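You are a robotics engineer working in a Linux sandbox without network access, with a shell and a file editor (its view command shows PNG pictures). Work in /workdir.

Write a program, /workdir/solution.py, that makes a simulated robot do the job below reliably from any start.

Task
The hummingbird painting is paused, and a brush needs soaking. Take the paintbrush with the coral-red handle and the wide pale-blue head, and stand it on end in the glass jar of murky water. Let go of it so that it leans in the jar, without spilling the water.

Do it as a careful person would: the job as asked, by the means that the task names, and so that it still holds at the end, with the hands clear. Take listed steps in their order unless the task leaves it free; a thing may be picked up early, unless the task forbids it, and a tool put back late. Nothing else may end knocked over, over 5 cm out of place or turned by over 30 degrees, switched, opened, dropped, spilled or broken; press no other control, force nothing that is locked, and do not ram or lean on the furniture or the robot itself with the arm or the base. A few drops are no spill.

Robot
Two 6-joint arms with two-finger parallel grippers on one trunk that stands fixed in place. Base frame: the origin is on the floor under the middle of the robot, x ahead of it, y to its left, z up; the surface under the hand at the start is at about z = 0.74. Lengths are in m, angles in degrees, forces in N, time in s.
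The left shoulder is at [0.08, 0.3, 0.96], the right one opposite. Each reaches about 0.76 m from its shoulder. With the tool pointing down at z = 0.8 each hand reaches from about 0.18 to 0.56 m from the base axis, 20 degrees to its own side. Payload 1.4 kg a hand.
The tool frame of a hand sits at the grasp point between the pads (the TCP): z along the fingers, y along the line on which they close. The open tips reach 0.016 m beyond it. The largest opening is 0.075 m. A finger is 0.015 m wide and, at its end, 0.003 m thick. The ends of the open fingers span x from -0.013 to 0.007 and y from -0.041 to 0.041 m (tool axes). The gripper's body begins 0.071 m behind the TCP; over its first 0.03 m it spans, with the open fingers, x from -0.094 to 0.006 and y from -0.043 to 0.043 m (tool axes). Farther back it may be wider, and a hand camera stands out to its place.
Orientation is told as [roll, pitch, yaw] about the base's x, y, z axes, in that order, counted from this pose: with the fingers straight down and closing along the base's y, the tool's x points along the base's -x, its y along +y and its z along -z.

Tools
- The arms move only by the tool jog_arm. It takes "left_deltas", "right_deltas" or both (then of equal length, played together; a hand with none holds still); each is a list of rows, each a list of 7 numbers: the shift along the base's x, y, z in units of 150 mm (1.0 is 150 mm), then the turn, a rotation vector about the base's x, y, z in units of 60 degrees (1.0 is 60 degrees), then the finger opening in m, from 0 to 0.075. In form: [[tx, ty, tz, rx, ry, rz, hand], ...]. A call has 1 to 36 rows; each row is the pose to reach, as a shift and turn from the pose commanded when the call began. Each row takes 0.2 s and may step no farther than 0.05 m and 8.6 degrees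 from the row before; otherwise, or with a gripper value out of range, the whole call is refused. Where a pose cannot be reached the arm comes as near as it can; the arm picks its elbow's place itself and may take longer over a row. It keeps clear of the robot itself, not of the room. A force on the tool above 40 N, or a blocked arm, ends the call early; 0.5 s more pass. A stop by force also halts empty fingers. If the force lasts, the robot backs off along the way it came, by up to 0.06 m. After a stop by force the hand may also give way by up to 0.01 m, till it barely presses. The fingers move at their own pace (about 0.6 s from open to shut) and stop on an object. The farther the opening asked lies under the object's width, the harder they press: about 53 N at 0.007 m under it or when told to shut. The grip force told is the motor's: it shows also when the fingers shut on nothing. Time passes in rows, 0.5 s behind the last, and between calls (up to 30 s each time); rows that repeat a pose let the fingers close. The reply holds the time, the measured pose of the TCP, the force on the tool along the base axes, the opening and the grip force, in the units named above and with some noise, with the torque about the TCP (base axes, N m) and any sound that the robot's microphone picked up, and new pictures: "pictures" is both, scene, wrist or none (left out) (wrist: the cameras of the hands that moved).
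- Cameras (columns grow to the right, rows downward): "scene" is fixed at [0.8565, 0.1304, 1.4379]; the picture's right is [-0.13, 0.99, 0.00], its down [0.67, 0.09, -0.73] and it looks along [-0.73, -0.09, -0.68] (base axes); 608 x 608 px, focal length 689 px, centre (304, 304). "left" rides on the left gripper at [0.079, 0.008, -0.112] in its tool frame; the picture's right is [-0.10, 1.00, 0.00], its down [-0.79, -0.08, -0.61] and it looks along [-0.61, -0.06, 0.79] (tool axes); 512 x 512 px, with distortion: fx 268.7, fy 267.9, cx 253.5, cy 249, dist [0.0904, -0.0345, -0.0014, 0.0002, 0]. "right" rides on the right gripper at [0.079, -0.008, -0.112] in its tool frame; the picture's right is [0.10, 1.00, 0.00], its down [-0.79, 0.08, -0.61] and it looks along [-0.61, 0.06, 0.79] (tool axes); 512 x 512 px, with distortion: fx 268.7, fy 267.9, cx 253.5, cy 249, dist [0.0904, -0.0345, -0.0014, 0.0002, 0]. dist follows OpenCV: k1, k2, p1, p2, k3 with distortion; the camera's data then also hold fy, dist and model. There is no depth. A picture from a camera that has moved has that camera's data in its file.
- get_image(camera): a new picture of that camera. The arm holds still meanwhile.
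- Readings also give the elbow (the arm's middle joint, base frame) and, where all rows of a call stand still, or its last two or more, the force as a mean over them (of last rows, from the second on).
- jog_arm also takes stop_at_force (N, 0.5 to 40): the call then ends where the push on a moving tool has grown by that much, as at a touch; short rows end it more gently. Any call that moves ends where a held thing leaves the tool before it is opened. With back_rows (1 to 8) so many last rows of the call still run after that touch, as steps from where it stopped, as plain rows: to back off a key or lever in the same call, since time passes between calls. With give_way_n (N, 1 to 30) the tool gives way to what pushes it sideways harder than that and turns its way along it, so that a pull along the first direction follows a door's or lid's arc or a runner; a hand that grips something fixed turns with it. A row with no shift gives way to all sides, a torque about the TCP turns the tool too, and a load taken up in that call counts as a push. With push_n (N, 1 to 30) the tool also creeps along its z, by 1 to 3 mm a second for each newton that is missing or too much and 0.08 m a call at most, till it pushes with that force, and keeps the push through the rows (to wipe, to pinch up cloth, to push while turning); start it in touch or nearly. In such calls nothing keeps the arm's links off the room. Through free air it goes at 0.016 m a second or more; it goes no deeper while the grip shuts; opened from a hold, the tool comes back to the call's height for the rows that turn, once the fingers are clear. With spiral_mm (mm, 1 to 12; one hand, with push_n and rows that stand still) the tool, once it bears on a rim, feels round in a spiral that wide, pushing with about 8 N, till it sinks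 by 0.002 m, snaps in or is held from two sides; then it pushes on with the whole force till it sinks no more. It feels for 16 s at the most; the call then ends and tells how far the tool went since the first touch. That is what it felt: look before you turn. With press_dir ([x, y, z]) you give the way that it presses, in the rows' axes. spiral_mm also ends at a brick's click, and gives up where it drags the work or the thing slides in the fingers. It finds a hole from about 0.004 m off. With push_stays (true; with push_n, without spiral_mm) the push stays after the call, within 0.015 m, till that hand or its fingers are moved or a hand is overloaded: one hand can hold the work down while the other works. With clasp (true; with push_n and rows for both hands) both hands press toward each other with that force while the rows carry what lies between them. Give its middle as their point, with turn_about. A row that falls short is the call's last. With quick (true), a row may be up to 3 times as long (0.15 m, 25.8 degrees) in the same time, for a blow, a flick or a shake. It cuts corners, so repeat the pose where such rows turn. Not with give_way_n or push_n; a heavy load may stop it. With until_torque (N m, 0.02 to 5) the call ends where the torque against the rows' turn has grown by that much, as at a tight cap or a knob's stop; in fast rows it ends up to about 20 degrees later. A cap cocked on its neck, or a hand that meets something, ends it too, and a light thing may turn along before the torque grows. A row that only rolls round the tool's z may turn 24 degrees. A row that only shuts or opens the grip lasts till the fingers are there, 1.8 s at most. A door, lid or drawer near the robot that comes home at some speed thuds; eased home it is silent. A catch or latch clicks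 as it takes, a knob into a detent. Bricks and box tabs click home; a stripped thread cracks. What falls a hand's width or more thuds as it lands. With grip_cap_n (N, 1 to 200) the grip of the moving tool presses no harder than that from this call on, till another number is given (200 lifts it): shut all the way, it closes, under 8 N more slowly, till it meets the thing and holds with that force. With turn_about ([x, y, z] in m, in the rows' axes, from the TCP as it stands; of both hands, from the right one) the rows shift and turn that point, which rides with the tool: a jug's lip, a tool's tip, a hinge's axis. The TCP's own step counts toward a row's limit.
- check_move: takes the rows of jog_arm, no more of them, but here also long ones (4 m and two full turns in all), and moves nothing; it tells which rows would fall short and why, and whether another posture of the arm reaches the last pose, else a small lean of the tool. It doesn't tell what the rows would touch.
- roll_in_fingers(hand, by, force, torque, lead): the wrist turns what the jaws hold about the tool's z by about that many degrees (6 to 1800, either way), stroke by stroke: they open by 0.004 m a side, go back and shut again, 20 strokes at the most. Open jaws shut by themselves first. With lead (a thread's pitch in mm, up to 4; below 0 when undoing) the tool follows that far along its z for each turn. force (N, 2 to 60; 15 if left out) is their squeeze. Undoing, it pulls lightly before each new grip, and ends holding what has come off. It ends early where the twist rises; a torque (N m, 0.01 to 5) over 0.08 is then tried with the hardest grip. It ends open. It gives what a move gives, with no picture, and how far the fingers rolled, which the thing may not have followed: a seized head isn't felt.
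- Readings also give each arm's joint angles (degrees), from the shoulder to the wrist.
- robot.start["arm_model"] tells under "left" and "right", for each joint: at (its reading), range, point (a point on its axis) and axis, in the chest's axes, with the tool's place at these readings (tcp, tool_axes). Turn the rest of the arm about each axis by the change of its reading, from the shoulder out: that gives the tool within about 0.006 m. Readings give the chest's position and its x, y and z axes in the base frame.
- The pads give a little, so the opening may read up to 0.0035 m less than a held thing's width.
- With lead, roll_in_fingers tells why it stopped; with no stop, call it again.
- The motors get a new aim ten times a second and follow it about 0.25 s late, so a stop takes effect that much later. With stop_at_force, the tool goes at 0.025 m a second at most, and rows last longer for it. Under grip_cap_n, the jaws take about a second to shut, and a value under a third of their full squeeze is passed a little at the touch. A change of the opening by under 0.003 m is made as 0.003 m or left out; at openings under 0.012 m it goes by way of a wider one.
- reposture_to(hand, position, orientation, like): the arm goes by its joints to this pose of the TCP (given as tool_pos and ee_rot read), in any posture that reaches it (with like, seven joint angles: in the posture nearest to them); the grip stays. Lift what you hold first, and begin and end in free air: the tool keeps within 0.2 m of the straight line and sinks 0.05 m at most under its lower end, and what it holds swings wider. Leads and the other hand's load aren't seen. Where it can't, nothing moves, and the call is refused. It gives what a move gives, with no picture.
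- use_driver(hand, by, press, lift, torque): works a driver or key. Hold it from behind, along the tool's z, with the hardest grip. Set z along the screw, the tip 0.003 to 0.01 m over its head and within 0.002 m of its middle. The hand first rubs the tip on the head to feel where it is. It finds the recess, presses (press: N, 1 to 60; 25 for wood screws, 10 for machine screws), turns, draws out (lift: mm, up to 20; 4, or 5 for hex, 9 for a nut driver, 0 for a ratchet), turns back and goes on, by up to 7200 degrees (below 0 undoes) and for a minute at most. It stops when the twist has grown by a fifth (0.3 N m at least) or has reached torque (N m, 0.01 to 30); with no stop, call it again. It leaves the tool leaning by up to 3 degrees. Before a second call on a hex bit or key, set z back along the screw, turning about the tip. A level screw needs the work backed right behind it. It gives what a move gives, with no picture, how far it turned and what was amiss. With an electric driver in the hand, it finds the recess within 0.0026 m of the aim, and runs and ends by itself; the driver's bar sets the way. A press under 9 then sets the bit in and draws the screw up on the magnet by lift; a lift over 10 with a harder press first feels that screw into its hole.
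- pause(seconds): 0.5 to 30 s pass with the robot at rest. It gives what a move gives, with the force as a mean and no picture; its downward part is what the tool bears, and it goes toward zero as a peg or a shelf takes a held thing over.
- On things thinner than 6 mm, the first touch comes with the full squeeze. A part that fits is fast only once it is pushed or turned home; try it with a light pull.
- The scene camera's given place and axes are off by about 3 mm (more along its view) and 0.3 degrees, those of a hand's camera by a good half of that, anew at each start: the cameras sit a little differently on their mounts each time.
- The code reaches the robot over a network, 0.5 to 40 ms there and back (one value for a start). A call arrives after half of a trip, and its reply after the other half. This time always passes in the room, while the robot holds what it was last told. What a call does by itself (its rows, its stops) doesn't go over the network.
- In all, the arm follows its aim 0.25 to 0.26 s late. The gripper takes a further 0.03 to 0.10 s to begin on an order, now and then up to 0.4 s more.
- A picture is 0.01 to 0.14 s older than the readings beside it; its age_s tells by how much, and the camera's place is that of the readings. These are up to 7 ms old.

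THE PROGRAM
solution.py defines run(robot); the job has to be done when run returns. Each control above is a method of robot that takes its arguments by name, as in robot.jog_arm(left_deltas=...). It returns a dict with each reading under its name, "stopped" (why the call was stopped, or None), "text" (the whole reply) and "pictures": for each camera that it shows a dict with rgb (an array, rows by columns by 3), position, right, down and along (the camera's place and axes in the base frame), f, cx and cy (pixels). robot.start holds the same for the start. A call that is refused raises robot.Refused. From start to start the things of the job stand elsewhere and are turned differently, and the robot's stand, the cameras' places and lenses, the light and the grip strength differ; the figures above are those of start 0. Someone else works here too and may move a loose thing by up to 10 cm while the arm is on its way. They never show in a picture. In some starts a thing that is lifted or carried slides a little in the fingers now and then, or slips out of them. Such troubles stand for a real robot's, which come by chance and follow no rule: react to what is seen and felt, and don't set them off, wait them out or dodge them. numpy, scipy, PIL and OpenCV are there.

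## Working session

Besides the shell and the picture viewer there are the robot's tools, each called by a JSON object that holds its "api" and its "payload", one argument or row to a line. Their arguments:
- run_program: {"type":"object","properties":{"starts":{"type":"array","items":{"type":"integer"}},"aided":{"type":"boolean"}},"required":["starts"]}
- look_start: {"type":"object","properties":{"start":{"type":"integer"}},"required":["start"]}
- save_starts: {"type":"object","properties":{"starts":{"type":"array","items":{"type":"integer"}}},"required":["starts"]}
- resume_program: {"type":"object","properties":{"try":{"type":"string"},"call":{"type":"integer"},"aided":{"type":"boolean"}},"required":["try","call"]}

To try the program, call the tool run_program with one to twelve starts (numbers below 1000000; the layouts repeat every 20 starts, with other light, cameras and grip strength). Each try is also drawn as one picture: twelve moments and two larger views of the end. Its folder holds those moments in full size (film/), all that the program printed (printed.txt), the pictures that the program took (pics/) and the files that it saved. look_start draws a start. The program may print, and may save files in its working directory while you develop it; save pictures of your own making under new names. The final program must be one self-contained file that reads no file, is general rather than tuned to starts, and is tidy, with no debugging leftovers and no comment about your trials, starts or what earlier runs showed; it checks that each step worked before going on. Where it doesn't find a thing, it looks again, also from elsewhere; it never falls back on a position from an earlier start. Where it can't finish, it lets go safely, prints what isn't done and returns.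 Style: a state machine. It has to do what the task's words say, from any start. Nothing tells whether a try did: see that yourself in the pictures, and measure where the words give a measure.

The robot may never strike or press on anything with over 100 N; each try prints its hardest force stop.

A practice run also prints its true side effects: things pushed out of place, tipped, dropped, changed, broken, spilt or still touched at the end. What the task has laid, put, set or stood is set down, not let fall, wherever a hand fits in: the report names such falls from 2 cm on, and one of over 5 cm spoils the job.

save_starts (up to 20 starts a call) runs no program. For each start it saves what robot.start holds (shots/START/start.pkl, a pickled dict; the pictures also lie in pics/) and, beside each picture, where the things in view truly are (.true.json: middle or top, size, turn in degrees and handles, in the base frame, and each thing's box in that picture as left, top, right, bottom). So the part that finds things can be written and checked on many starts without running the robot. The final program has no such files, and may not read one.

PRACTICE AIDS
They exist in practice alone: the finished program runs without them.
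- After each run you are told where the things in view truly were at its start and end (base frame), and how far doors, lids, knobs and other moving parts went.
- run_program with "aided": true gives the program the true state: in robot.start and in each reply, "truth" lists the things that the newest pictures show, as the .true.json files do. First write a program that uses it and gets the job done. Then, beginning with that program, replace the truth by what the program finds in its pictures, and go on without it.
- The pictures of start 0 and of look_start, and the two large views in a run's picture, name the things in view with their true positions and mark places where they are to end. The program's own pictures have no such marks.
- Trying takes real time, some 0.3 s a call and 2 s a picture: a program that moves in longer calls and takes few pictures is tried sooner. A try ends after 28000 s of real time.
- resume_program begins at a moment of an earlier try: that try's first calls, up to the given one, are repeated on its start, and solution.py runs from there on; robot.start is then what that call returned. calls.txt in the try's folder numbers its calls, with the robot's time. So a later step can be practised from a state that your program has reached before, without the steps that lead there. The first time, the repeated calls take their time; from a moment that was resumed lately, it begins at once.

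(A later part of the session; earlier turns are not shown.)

```bash
cd /workdir && cat dev/p4_job.py dev/dbg.py dev/build.sh dev/d.sh dev/lk.py
```

```text
# ------------------------------------------------------------- state machine

class Job:
    """Each state is a method that does one step, checks it and returns the next state."""

    MOST_SURVEYS, MOST_TROUBLES = 14, 6

    def __init__(self, robot):
        self.rig, self.clutter = Rig(robot), Clutter()
        self.planner = Planner(self.rig, None, self.clutter)
        self.brush = None  # where the brush was last seen lying
        self.grasp = self.spot = None
        self.held = None  # the brush in the tool frame, while it is held
        self.stage = self.watch = 0  # how far along WAY_IN and WATCH_ANGLES the job is
        self.rims = []
        self.surveys, self.failures, self.problem = 0, Counter(), None

    def run(self):
        state = self.survey
        while state:
            try:
                state = state()
            except Trouble as trouble:
                self.problem = str(trouble)
                self.failures[self.grasp] += 1
                state = self.recover if self.failures.total() <= self.MOST_TROUBLES else self.give_up

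    # States

    def survey(self):
        """Find jar and brush and plan the grasp, looking from further places if need be."""
        self.surveys += 1
        if self.surveys > self.MOST_SURVEYS:
            return self.give_up
        views, brushes, jars, plan = [], [], [], None
        for lookout in (None,) + LOOKOUTS:
            views = self.look_over_table(lookout)
            brushes += [(view.blur_at(brush.tip), brush) for view in views if (brush := find_lying_brush(view))]
            jars += [(view.blur_at(jar), jar) for view in views if (jar := find_jar(view)) is not None]
            brush, jar = sharpest(brushes), sharpest(jars)
            self.planner = Planner(self.rig, jar, self.clutter)
            if brushes and jars:
                plan = self.planner.plan(flattened(brush), self.failures)
                if plan.room >= 0.005:
                    break
            elif jars and stands_in_jar(views, jar):
                return self.finish
        if not plan or plan.room < -0.02:
            self.problem = ("the jar was not found" if not jars else
                            "the brush was not found" if not brushes else "no arm can get at the brush")
            return self.give_up
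        self.brush, self.grasp, self.spot = flattened(brush), plan.grasp, plan.spot
        return self.approach

    def approach(self):
        """Bring the open fingers down over the handle, aiming anew with the hand's camera."""
        hand = self.grasp.hand
        self.park(other(hand))
        self.rig.openings[hand] = OPENING
        self.travel(hand, self.over_brush(LOOK_HEIGHT))
        for height, slack in ((LOOK_HEIGHT, 0.03), (0.05, 0.02), (0.02, 0.02)):
            if not self.brush_stays(slack):
                return self.back_off
            self.rig.follow(hand, [self.over_brush(height)])
        return self.straddle

    def straddle(self):
        """Set the fingertips on the table on both sides of the handle."""
        hand = self.grasp.hand
        for _ in range(4):
            if not self.brush_stays(0.015):
                return self.back_off
            if self.handle_between_fingers(0.004, 0.006):
                break
            self.rig.follow(hand, [self.over_brush(0.02)])
        self.rig.touch_down(hand)
        return self.pick_up if self.brush_stays(0.015) and self.handle_between_fingers(0.01, 0.014) else self.back_off

    def pick_up(self):
        hand = self.grasp.hand
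        self.rig.grip(hand, 0.0)
        if not self.rig.holds_handle(hand):
            raise Trouble("the fingers missed the handle")
        self.held = in_fingers(self.grasp._replace(place=self.brush.place_of(self.rig.pose(hand).to_base(PINCH))))
        self.rig.shift(hand, 0.06 * UP)
        self.check_grip()
        return self.lay_down if self.spot else self.carry

    def lay_down(self):
        self.put_down(self.spot)
        return self.back_off

    def carry(self):
        """Hold the brush upright over the jar."""
        hand = self.grasp.hand
        self.park(other(hand))
        self.travel(hand, holding_pose(self.held, *brush_in_jar(self.rig.arms[hand], self.planner.jar, 0)))
        self.check_grip()
        self.stage = self.watch = 0
        return self.take_watch

    def take_watch(self):
        """Bring the free hand's camera to a place that it has not yet watched from."""
        if self.watch == len(WATCH_ANGLES):
            raise Trouble("no camera showed both the brush and the jar")
        watcher = other(self.grasp.hand)
        self.rig.openings[watcher] = WIDE_OPEN
        self.travel(watcher, self.planner.watch_pose(self.grasp.hand, WATCH_ANGLES[self.watch]))
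        self.watch += 1
        return self.insert

    def insert(self):
        """Steer the tip along WAY_IN, going on only from where the cameras show it on course."""
        hand = self.grasp.hand
        for _ in range(12):
            views = [self.rig.look(camera) for camera in CAMERAS]
            # The jar stays where it was seen once the brush is in it, and is partly hidden from then on.
            if WAY_IN[self.stage][1] > RIM_Z:
                self.rims = sight_rims([view for view in views if view.name != hand], self.planner.jar)
            guess = self.held.carried_by(self.rig.pose(hand))
            handles = [handle for view in views if (handle := sight_brush(view, guess, 0.04, 30, 0.8))]
            if not self.rims:
                return self.take_watch
            brush, jar, self.held = fit_held_brush(handles, self.rims, hand, self.rig.pose(hand), self.held)
            if np.linalg.norm(jar - self.planner.jar) > 0.03:
                self.planner = Planner(self.rig, jar, self.clutter)
                return self.follow_jar
            if WAY_IN[self.stage][1] > RIM_Z and not {s.view.name for s in handles} & {s.view.name for s in self.rims}:
                return self.take_watch
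            miss = brush.tip - brush_in_jar(self.rig.arms[hand], jar, self.stage)[0].tip
            if np.linalg.norm(level(miss)) < 0.009 and abs(miss[2]) < 0.015:
                self.stage += 1
            self.steer(brush, brush_in_jar(self.rig.arms[hand], jar, self.stage)[0])
            if self.stage == len(WAY_IN) - 1:
                return self.release
        raise Trouble("the brush could not be steered into the jar")

    def follow_jar(self):
        """The jar has been moved: go after it if this grasp still reaches it."""
        if self.planner.room_to_insert(self.grasp) < -0.005:
            raise Trouble("the jar was moved out of the holding arm's reach")
        return self.carry

    def release(self):
        hand = self.grasp.hand
        self.let_go()
        self.rig.shift(hand, 0.03 * UP - 0.07 * self.rig.pose(hand).axes[:, 2])
        self.problem = "it was not seen there after it was let go"
        return self.survey

    def finish(self):
        self.clear_hands()
        print("Done: the brush leans head down in the jar.")

    def back_off(self):
        """Lift the empty hand to where its camera sees the brush's surroundings."""
        self.rise(self.grasp.hand)
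        return self.survey

    def recover(self):
        """Get clear upwards, then start afresh with the brush on the table."""
        if not self.grasp:
            return self.survey
        if self.held and self.rig.holds_handle(self.grasp.hand):
            self.rise(self.grasp.hand)
            self.spot = self.planner.plan_to_lay_down(self.grasp, self.brush)[0].spot
            return self.lay_down
        self.let_go()
        return self.back_off

    def give_up(self):
        if self.held and self.rig.holds_handle(self.grasp.hand):
            for spot in (self.planner.plan_to_lay_down(self.grasp, self.brush)[0].spot, self.brush):
                with suppress(Trouble):
                    self.rise(self.grasp.hand)
                    self.put_down(spot)
                    break
        self.clear_hands()
        print(f"Not done: the brush has not been stood in the jar, as {self.problem}.")

    # Steps that states share

    def travel(self, hand, goal):
        load = self.held if self.held and hand == self.grasp.hand else None
        self.rig.follow(hand, self.planner.route(hand, goal, load))

    def park(self, hand, lookout=PARKED):
        (x, y, z), azimuth, tilt = lookout
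        side = self.rig.arms[hand].side
        goal = aimed_pose((x, side * y, z), side * azimuth, tilt)
        if np.linalg.norm(self.rig.pose(hand).position - goal.position) > 0.02:
            self.travel(hand, goal)

    def innermost_first(self):
        return sorted(HANDS, key=lambda hand: self.rig.arms[hand].side * self.rig.pose(hand).position[1])

    def clear_hands(self):
        for hand in self.innermost_first():
            with suppress(Trouble):
                self.park(hand)

    def rise(self, hand):
        """Go straight up by as much as the arm allows, to above the things on the table at most."""
        pose = self.rig.pose(hand)
        top = RIM_Z + GRIP_PLACE + 0.03 if self.held and pose.position[2] > RIM_Z else TABLE_Z + 0.14
        for lift in np.arange(top - pose.position[2], 0.01, -0.02):
            if self.rig.arms[hand].joints(pose.shifted(lift * UP))[1] > 2:
                self.rig.shift(hand, lift * UP)
                return

    def look_over_table(self, lookout):
        for hand in self.innermost_first() if lookout else ():
            self.rig.openings[hand] = WIDE_OPEN
            self.park(hand, lookout)
        views = [self.rig.look(camera) for camera in CAMERAS]
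        for view in views:
            self.clutter.carve(view, [ball for hand in HANDS if hand != view.name
                                      for ball in zip(self.rig.balls(hand), Arm.RADII)])
        return views

    def over_brush(self, height):
        return grasp_pose(self.grasp, self.brush).shifted(height * UP)

    def brush_stays(self, slack):
        """Update the lying brush from the grasping hand's camera, if it is within slack of where it was."""
        seen = find_lying_brush(self.rig.look(self.grasp.hand), self.brush)
        places = np.array([FERRULE_END, self.grasp.place])
        if not seen or np.linalg.norm(level(seen.at(places) - self.brush.at(places)), axis=-1).max() > slack:
            self.problem = "the brush did not stay where it was seen"
            return False
        self.brush = flattened(seen)
        return True

    def handle_between_fingers(self, across, along):
        pose = self.rig.pose(self.grasp.hand)
        miss = level(self.brush.at(self.grasp.place) - pose.to_base(PINCH))
        return (abs(miss @ np.cross(UP, self.brush.axis)) < across and abs(miss @ self.brush.axis) < along
                and abs(self.brush.axis @ pose.axes[:, 1]) < 0.12)

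    def check_grip(self):
        if not self.rig.holds_handle(self.grasp.hand):
            raise Trouble("the brush slipped from the fingers")

    def steer(self, brush, aim):
        """Move the holding hand by what takes the brush to aim."""
        hand = self.grasp.hand
        pose, swing = self.rig.pose(hand), swing_onto(brush.axis, aim.axis)
        self.rig.settle(hand, Pose(aim.tip + swing @ (pose.position - brush.tip), swing @ pose.axes))
        self.check_grip()

    def put_down(self, spot):
        hand = self.grasp.hand
        self.park(other(hand))
        self.travel(hand, grasp_pose(self.grasp, spot).shifted(0.06 * UP))
        self.rig.follow(hand, [grasp_pose(self.grasp, spot).shifted(0.02 * UP)], step=0.01)
        self.rig.touch_down(hand)
        self.let_go()

    def let_go(self):
        self.held = None
        self.rig.grip(self.grasp.hand, OPENING)


def run(robot):
    Job(robot).run()


# ---- DEBUG (dev builds only)
import pickle, time, traceback
_LOG, _T, _OUT = [], {}, []
def _p(*a): _OUT.append(' '.join(str(x) for x in a))
def _r(v, k=1000, n=1): return (np.asarray(v, float) * k).round(n).tolist()
def _note(r):
    for t in r.get('truth') or []:
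        if t['name'] in ('wide paintbrush', 'water jar'): _T[t['name']] = t
def _tb():
    b = _T.get('wide paintbrush')
    if not b: return None
    t = np.radians(b['tilt']); u = heading(np.radians(b['yaw'])) * np.cos(t) - UP * np.sin(t)
    return Brush(np.array(b['centre']) + 0.0925 * u, -u)
def _tj(): return level(np.array(_T['water jar']['centre'])) + RIM_Z * UP if 'water jar' in _T else None
class _Robot:
    def __init__(s, robot): s.r = robot; s.start = robot.start; s.Refused = robot.Refused; s.last = robot.start; _note(robot.start)
    def jog_arm(s, **kw):
        r = s.r.jog_arm(**kw); s.last = r; h = [k for k in kw if k.endswith('_deltas')][0][:-7]; rows = kw[h + '_deltas']
        extra = [l for l in r['text'].split('\n') if not l.startswith(('time_s', 'left_', 'right_', 'chest', 'left joints', 'right joints'))]
        _p('    jog', h[0], len(rows), _r(rows[-1][:3], 150), 't', r['time_s'], _r(r[h + '_tool_pos']), r[h + '_ee_rot'], 'F', r[h + '_ft_force'], 'w', r[h + '_gripper_width'], r['stopped'] or '', extra or '')
        return r
    def get_image(s, camera):
        r = s.r.get_image(camera=camera); _note(r); d = {k: v for k, v in s.last.items() if k not in ('pictures', 'truth', 'arm_model')}; d.update(r); d['T'] = dict(_T)
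        d['state'] = _STATE[0]; d['stage'] = _J[0].stage; d['job'] = {k: (tuple(v) if v is not None else None) for k, v in (('held', _J[0].held), ('grasp', _J[0].grasp), ('brush', _J[0].brush), ('jar', _J[0].planner.jar))}
        _LOG.append((camera, d)); _p('    look', camera, '#%d' % (len(_LOG) - 1)); return r
    def __getattr__(s, n): return getattr(s.r, n)
_STATE, _J, _SEQ = [''], [None], []
def _wrap(name):
    f = getattr(Job, name)
    def g(self, *a):
        _STATE[0] = name; _SEQ.append(name); _p('==', name, self.grasp and tuple(self.grasp), self.spot and _r(self.spot.at(0.09), 1, 2), '')
        try: return f(self, *a)
        except Trouble as t: _p('!! TROUBLE', t); _SEQ.append('!%s' % str(t)[:70]); raise
    setattr(Job, name, g)
for _n in ('survey', 'approach', 'straddle', 'pick_up', 'lay_down', 'carry', 'take_watch', 'follow_jar', 'back_off', 'insert', 'release', 'finish', 'recover', 'give_up'):
    if hasattr(Job, _n): _wrap(_n)
def _marks(s): return '%s:%.2f/%d%s' % (s.view.name[0], s.score, len(s.marks.places), ''.join(k for k, p in zip('hft', (HEAD_END, FERRULE_END, BRUSH_LENGTH)) if p in s.marks.places))
_fit_scene, _fit_lying, _plan, _stands = fit_scene, fit_lying_brush, Planner.plan, stands_in_jar
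def fit_scene(brush, jar, bs, js, hold=None):
    b, j, e = _fit_scene(brush, jar, bs, js, hold); T, J = _tb(), _tj()
    msg = ['  fit B', [_marks(s) for s in bs], 'J', [_marks(s) for s in js], 'tip-jar', _r(b.tip - j), 'lean %.0f' % angle_between(b.axis, UP)]
    if hold: job = _J[0]; hand = job.grasp.hand; h = b.seen_from(job.rig.pose(hand).corrected(e[hand])); msg += ['st', job.stage]; msg += ['place %.0f tilt %.0f' % (1000 * h.place_of(PINCH), np.degrees(np.arcsin(-h.axis[2])))]
    if T: msg += ['ERR tip', _r(b.tip - j - T.tip + J), 'mid', _r(b.at(.1) - j - T.at(.1) + J), 'ax %.0f' % angle_between(b.axis, T.axis), 'jar', _r((j - J)[:2])]
    _p(*msg); return b, j, e
def fit_lying_brush(s):
    b = _fit_lying(s); T = _tb(); v = s.view
    _p('  lying', _marks(s), _r(b.at(GRIP_PLACE)), 'in tool', v.tool and _r(v.tool.to_tool(b.at(GRIP_PLACE)) - PINCH), 'ERR', T and _r(b.at(GRIP_PLACE) - T.at(GRIP_PLACE)))
    return b
def _plan2(self, *a):
    p = _plan(self, *a); _p('  plan room %.0f' % (1000 * p.room), p.grasp and tuple(p.grasp), p.spot and _r(p.spot.at(0.09), 1, 2), 'jar', _r(self.jar), 'true', _tj()); return p
Planner.plan = _plan2
def stands_in_jar(*a):
    r = _stands(*a); _p('  stands', r); return r
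def run(robot):
    R = _Robot(robot); job = _J[0] = Job(R)
    try: job.run()
    except Exception: _p(traceback.format_exc()); _SEQ.append('CRASH ' + traceback.format_exc()[-400:])
    finally:
        pickle.dump(_LOG, open('log.pkl', 'wb')); open('dbg.txt', 'w').write('\n'.join(_OUT) + '\n')
        print(' '.join(_SEQ), 't', R.last['time_s'])
#!/bin/sh
cd /workdir/dev
cat p0_head.py p1_see.py p2_arm.py p3_plan.py p4_job.py > ../solution.py
[ "$1" = dbg ] && cat dbg.py >> ../solution.py
python3 -m py_compile ../solution.py && rm -rf ../__pycache__ && wc -l ../solution.py
#!/bin/sh
# d.sh RUN : compact debug log
grep -v 'jog . 1 .0.0, 0.0, -2.0' /workdir/runs/$1/dbg.txt | awk '/^    look/{l=l" "$3;next}{if(l!=""){printf "%s ",l;l=""};print}' | sed 's/, /,/g; s/  */ /g' | cut -c1-${2:-230}
"""lk.py RUN COLS SIZE idx... -> /tmp/a.png ; with no idx lists looks"""
import sys,pickle,numpy as np,cv2
L=pickle.load(open(f'/workdir/runs/{sys.argv[1]}/log.pkl','rb'))
if len(sys.argv)==2:
    for i,(c,d) in enumerate(L):
        b=d['T'].get('wide paintbrush',{}); print(i,c,d['state'],d['time_s'],b.get('centre'),b.get('yaw'),b.get('tilt'),b.get('foot_top_z'),d['T'].get('water jar',{}).get('centre'))
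else:
    cols,size=int(sys.argv[2]),int(sys.argv[3]); ims=[]
    for i in map(int,sys.argv[4:]):
        c,d=L[i]; im=cv2.resize(d['pictures'][c]['rgb'][...,::-1].copy(),(size,size),interpolation=cv2.INTER_AREA); cv2.putText(im,f"{i} {c} {d['state']}",(4,16),0,.5,(0,255,255),1); ims.append(im)
    ims+=[0*ims[0]]*(-len(ims)%cols)
    cv2.imwrite('/tmp/a.png',np.vstack([np.hstack(ims[i:i+cols]) for i in range(0,len(ims),cols)]))
```

{"api": "run_program", "payload": {
  "starts": [0,1,4,6],
  "aided": true
}}

```text
start 0: the program ran to its end; ended at 91 s after 80 calls; force stops 0; side effects: none; picture: runs/007_start0/film.png
truly, at the start (base frame, m): wide paintbrush middle [0.299, -0.116, 0.744], turned 97.0 degrees; water jar middle [0.475, -0.09, 0.787], turned -178.0 degrees; bottle cap middle [0.515, -0.263, 0.857], turned -95.0 degrees; bottle cap middle [0.508, -0.33, 0.857], turned -100.0 degrees; bottle of green paint middle [0.515, -0.263, 0.801], turned -95.0 degrees; bottle of orange paint middle [0.508, -0.33, 0.801], turned -100.0 degrees; pot lid middle [0.522, 0.325, 0.787], turned -90.0 degrees; pot lid middle [0.525, 0.23, 0.787], turned -90.0 degrees; pot of white paint middle [0.522, 0.325, 0.765], turned -90.0 degrees; pot of red paint middle [0.525, 0.23, 0.765], turned -90.0 degrees; bottle of blue paint middle [0.562, -0.385, 0.801], turned -70.0 degrees; pot lid middle [0.615, 0.22, 0.787], turned -90.0 degrees; pot of purple paint middle [0.615, 0.22, 0.765], turned -90.0 degrees; sponge middle [0.64, 0.38, 0.756]
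truly, at the end (base frame, m): wide paintbrush middle [0.491, -0.084, 0.821], turned -154.0 degrees; water jar middle [0.475, -0.09, 0.787], turned -178.0 degrees; bottle cap middle [0.505, -0.395, 0.857], turned -80.0 degrees; bottle cap middle [0.508, -0.33, 0.857], turned -100.0 degrees; bottle cap middle [0.515, -0.263, 0.857], turned -95.0 degrees; bottle of yellow paint middle [0.505, -0.395, 0.801], turned -80.0 degrees; bottle cap middle [0.562, -0.385, 0.857], turned -70.0 degrees; bottle of orange paint middle [0.508, -0.33, 0.801], turned -100.0 degrees; pot lid middle [0.522, 0.325, 0.787], turned -90.0 degrees; bottle of green paint middle [0.515, -0.263, 0.801], turned -95.0 degrees; bottle of blue paint middle [0.562, -0.385, 0.801], turned -70.0 degrees; pot of white paint middle [0.522, 0.325, 0.765], turned -90.0 degrees; pot lid middle [0.525, 0.23, 0.787], turned -90.0 degrees; turntable plate middle [0.57, -0.58, 0.787], turned to -0.0 degrees (shut 0.0, open 360.0); pot of red paint middle [0.525, 0.23, 0.765], turned -90.0 degrees; painting turntable middle [0.57, -0.58, 0.76], turned 0.0 degrees
truly, parts that move: turntable plate turns from 0 (shut) to 360 (open) degrees: -0 at the start, -0 to -0 on the way, -0 at the end
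Done: the brush leans head down in the jar.
survey approach straddle back_off survey approach straddle pick_up carry take_watch insert release survey finish t 90.7

start 1: the program ran to its end; ended at 265 s after 218 calls; force stops 0; side effects: none; picture: runs/007_start1/film.png
truly, at the start (base frame, m): wide paintbrush middle [0.507, -0.043, 0.744], turned 68.0 degrees; water jar middle [0.516, 0.122, 0.787], turned 37.0 degrees; bottle cap middle [0.555, -0.395, 0.857], turned -80.0 degrees; bottle cap middle [0.558, -0.33, 0.857], turned -100.0 degrees; bottle of yellow paint middle [0.555, -0.395, 0.801], turned -80.0 degrees; pot lid middle [0.575, 0.23, 0.787], turned -90.0 degrees; bottle cap middle [0.565, -0.263, 0.857], turned -95.0 degrees; bottle cap middle [0.612, -0.385, 0.857], turned -70.0 degrees; bottle of orange paint middle [0.558, -0.33, 0.801], turned -100.0 degrees; pot of red paint middle [0.575, 0.23, 0.765], turned -90.0 degrees; pot lid middle [0.572, 0.325, 0.787], turned -90.0 degrees; bottle of green paint middle [0.565, -0.263, 0.801], turned -95.0 degrees; bottle of blue paint middle [0.612, -0.385, 0.801], turned -70.0 degrees; pot of white paint middle [0.572, 0.325, 0.765], turned -90.0 degrees; turntable plate middle [0.62, -0.58, 0.787], turned to -0.0 degrees (shut 0.0, open 360.0); pot lid middle [0.665, 0.22, 0.787], turned -90.0 degrees
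truly, at the end (base frame, m): wide paintbrush middle [0.532, 0.115, 0.821], turned -17.0 degrees; water jar middle [0.516, 0.122, 0.787], turned 37.0 degrees; bottle cap middle [0.555, -0.395, 0.857], turned -80.0 degrees; bottle cap middle [0.558, -0.33, 0.857], turned -100.0 degrees; bottle of yellow paint middle [0.555, -0.395, 0.801], turned -80.0 degrees; bottle cap middle [0.565, -0.263, 0.857], turned -95.0 degrees; bottle cap middle [0.612, -0.385, 0.857], turned -70.0 degrees; bottle of orange paint middle [0.558, -0.33, 0.801], turned -100.0 degrees; pot lid middle [0.572, 0.325, 0.787], turned -90.0 degrees; bottle of green paint middle [0.565, -0.263, 0.801], turned -95.0 degrees; bottle of blue paint middle [0.612, -0.385, 0.801], turned -70.0 degrees; pot of white paint middle [0.572, 0.325, 0.765], turned -90.0 degrees; pot lid middle [0.575, 0.23, 0.787], turned -90.0 degrees; pot of red paint middle [0.575, 0.23, 0.765], turned -90.0 degrees; turntable plate middle [0.62, -0.58, 0.787], turned to -0.0 degrees (shut 0.0, open 360.0)
truly, parts that move: turntable plate turns from 0 (shut) to 360 (open) degrees: -0 at the start, -0 to -0 on the way, -0 at the end
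Not done: the brush has not been stood in the jar, as no arm can get at the brush.
survey approach straddle pick_up lay_down !a move was stopped: stopped in row 7 (right hand): the held thing left recover back_off survey approach straddle pick_up lay_down back_off survey approach straddle pick_up carry take_watch insert release survey give_up t 265.0

start 4: the program ran to its end; ended at 92 s after 72 calls; force stops 0; side effects: none; picture: runs/007_start4/film.png
truly, at the start (base frame, m): wide paintbrush middle [0.436, -0.169, 0.744], turned -165.0 degrees; water jar middle [0.48, 0.016, 0.787], turned 110.0 degrees; bottle cap middle [0.515, -0.263, 0.857], turned -95.0 degrees; pot lid middle [0.522, 0.325, 0.787], turned -90.0 degrees; pot lid middle [0.525, 0.23, 0.787], turned -90.0 degrees; bottle of green paint middle [0.515, -0.263, 0.801], turned -95.0 degrees; pot of white paint middle [0.522, 0.325, 0.765], turned -90.0 degrees; bottle cap middle [0.505, -0.395, 0.857], turned -80.0 degrees; pot of red paint middle [0.525, 0.23, 0.765], turned -90.0 degrees; bottle of orange paint middle [0.508, -0.33, 0.801], turned -100.0 degrees; bottle of yellow paint middle [0.505, -0.395, 0.801], turned -80.0 degrees; pot lid middle [0.615, 0.22, 0.787], turned -90.0 degrees; bottle of blue paint middle [0.562, -0.385, 0.801], turned -70.0 degrees; pot of purple paint middle [0.615, 0.22, 0.765], turned -90.0 degrees; sponge middle [0.64, 0.38, 0.756]
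truly, at the end (base frame, m): wide paintbrush middle [0.495, 0.025, 0.82], turned -145.0 degrees; water jar middle [0.48, 0.016, 0.787], turned 110.0 degrees; bottle cap middle [0.505, -0.395, 0.857], turned -80.0 degrees; bottle cap middle [0.508, -0.33, 0.857], turned -100.0 degrees; bottle cap middle [0.562, -0.385, 0.857], turned -70.0 degrees; bottle of yellow paint middle [0.505, -0.395, 0.801], turned -80.0 degrees; bottle cap middle [0.515, -0.263, 0.857], turned -95.0 degrees; bottle of orange paint middle [0.508, -0.33, 0.801], turned -100.0 degrees; pot lid middle [0.522, 0.325, 0.787], turned -90.0 degrees; bottle of blue paint middle [0.562, -0.385, 0.801], turned -70.0 degrees; bottle of green paint middle [0.515, -0.263, 0.801], turned -95.0 degrees; pot of white paint middle [0.522, 0.325, 0.765], turned -90.0 degrees; pot lid middle [0.525, 0.23, 0.787], turned -90.0 degrees; turntable plate middle [0.57, -0.58, 0.787], turned to -0.0 degrees (shut 0.0, open 360.0); pot of red paint middle [0.525, 0.23, 0.765], turned -90.0 degrees; painting turntable middle [0.57, -0.58, 0.76], turned 0.0 degrees
truly, parts that move: turntable plate turns from 0 (shut) to 360 (open) degrees: -0 at the start, -0 to -0 on the way, -0 at the end
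Done: the brush leans head down in the jar.
survey approach straddle pick_up carry take_watch insert release survey finish t 91.7

start 6: the program ran to its end; ended at 142 s after 112 calls; force stops 0; side effects: none; picture: runs/007_start6/film.png
truly, at the start (base frame, m): wide paintbrush middle [0.445, -0.062, 0.744], turned -97.0 degrees; water jar middle [0.602, 0.148, 0.787], turned 168.0 degrees; bottle cap middle [0.515, -0.213, 0.857], turned -95.0 degrees; bottle cap middle [0.508, -0.28, 0.857], turned -100.0 degrees; bottle of green paint middle [0.515, -0.213, 0.801], turned -95.0 degrees; bottle cap middle [0.505, -0.345, 0.857], turned -80.0 degrees; bottle of orange paint middle [0.508, -0.28, 0.801], turned -100.0 degrees; pot lid middle [0.525, 0.28, 0.787], turned -90.0 degrees; pot of red paint middle [0.525, 0.28, 0.765], turned -90.0 degrees; bottle of yellow paint middle [0.505, -0.345, 0.801], turned -80.0 degrees; bottle cap middle [0.562, -0.335, 0.857], turned -70.0 degrees
truly, at the end (base frame, m): wide paintbrush middle [0.619, 0.144, 0.82], turned 168.0 degrees; water jar middle [0.602, 0.148, 0.787], turned 168.0 degrees; bottle cap middle [0.505, -0.345, 0.857], turned -80.0 degrees; bottle cap middle [0.508, -0.28, 0.857], turned -100.0 degrees; bottle of yellow paint middle [0.505, -0.345, 0.801], turned -80.0 degrees; bottle cap middle [0.562, -0.335, 0.857], turned -70.0 degrees; pot lid middle [0.522, 0.375, 0.787], turned -90.0 degrees; bottle cap middle [0.515, -0.213, 0.857], turned -95.0 degrees; bottle of orange paint middle [0.508, -0.28, 0.801], turned -100.0 degrees; pot of white paint middle [0.522, 0.375, 0.765], turned -90.0 degrees; bottle of blue paint middle [0.562, -0.335, 0.801],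 turned -70.0 degrees; pot lid middle [0.525, 0.28, 0.787], turned -90.0 degrees; turntable plate middle [0.57, -0.53, 0.787], turned to -0.0 degrees (shut 0.0, open 360.0); bottle of green paint middle [0.515, -0.213, 0.801], turned -95.0 degrees; pot of red paint middle [0.525, 0.28, 0.765], turned -90.0 degrees; painting turntable middle [0.57, -0.53, 0.76], turned 0.0 degrees
truly, parts that move: turntable plate turns from 0 (shut) to 360 (open) degrees: -0 at the start, -0 to -0 on the way, -0 at the end
Done: the brush leans head down in the jar.
survey approach straddle pick_up lay_down back_off survey approach straddle pick_up carry take_watch insert release survey finish t 141.8
```

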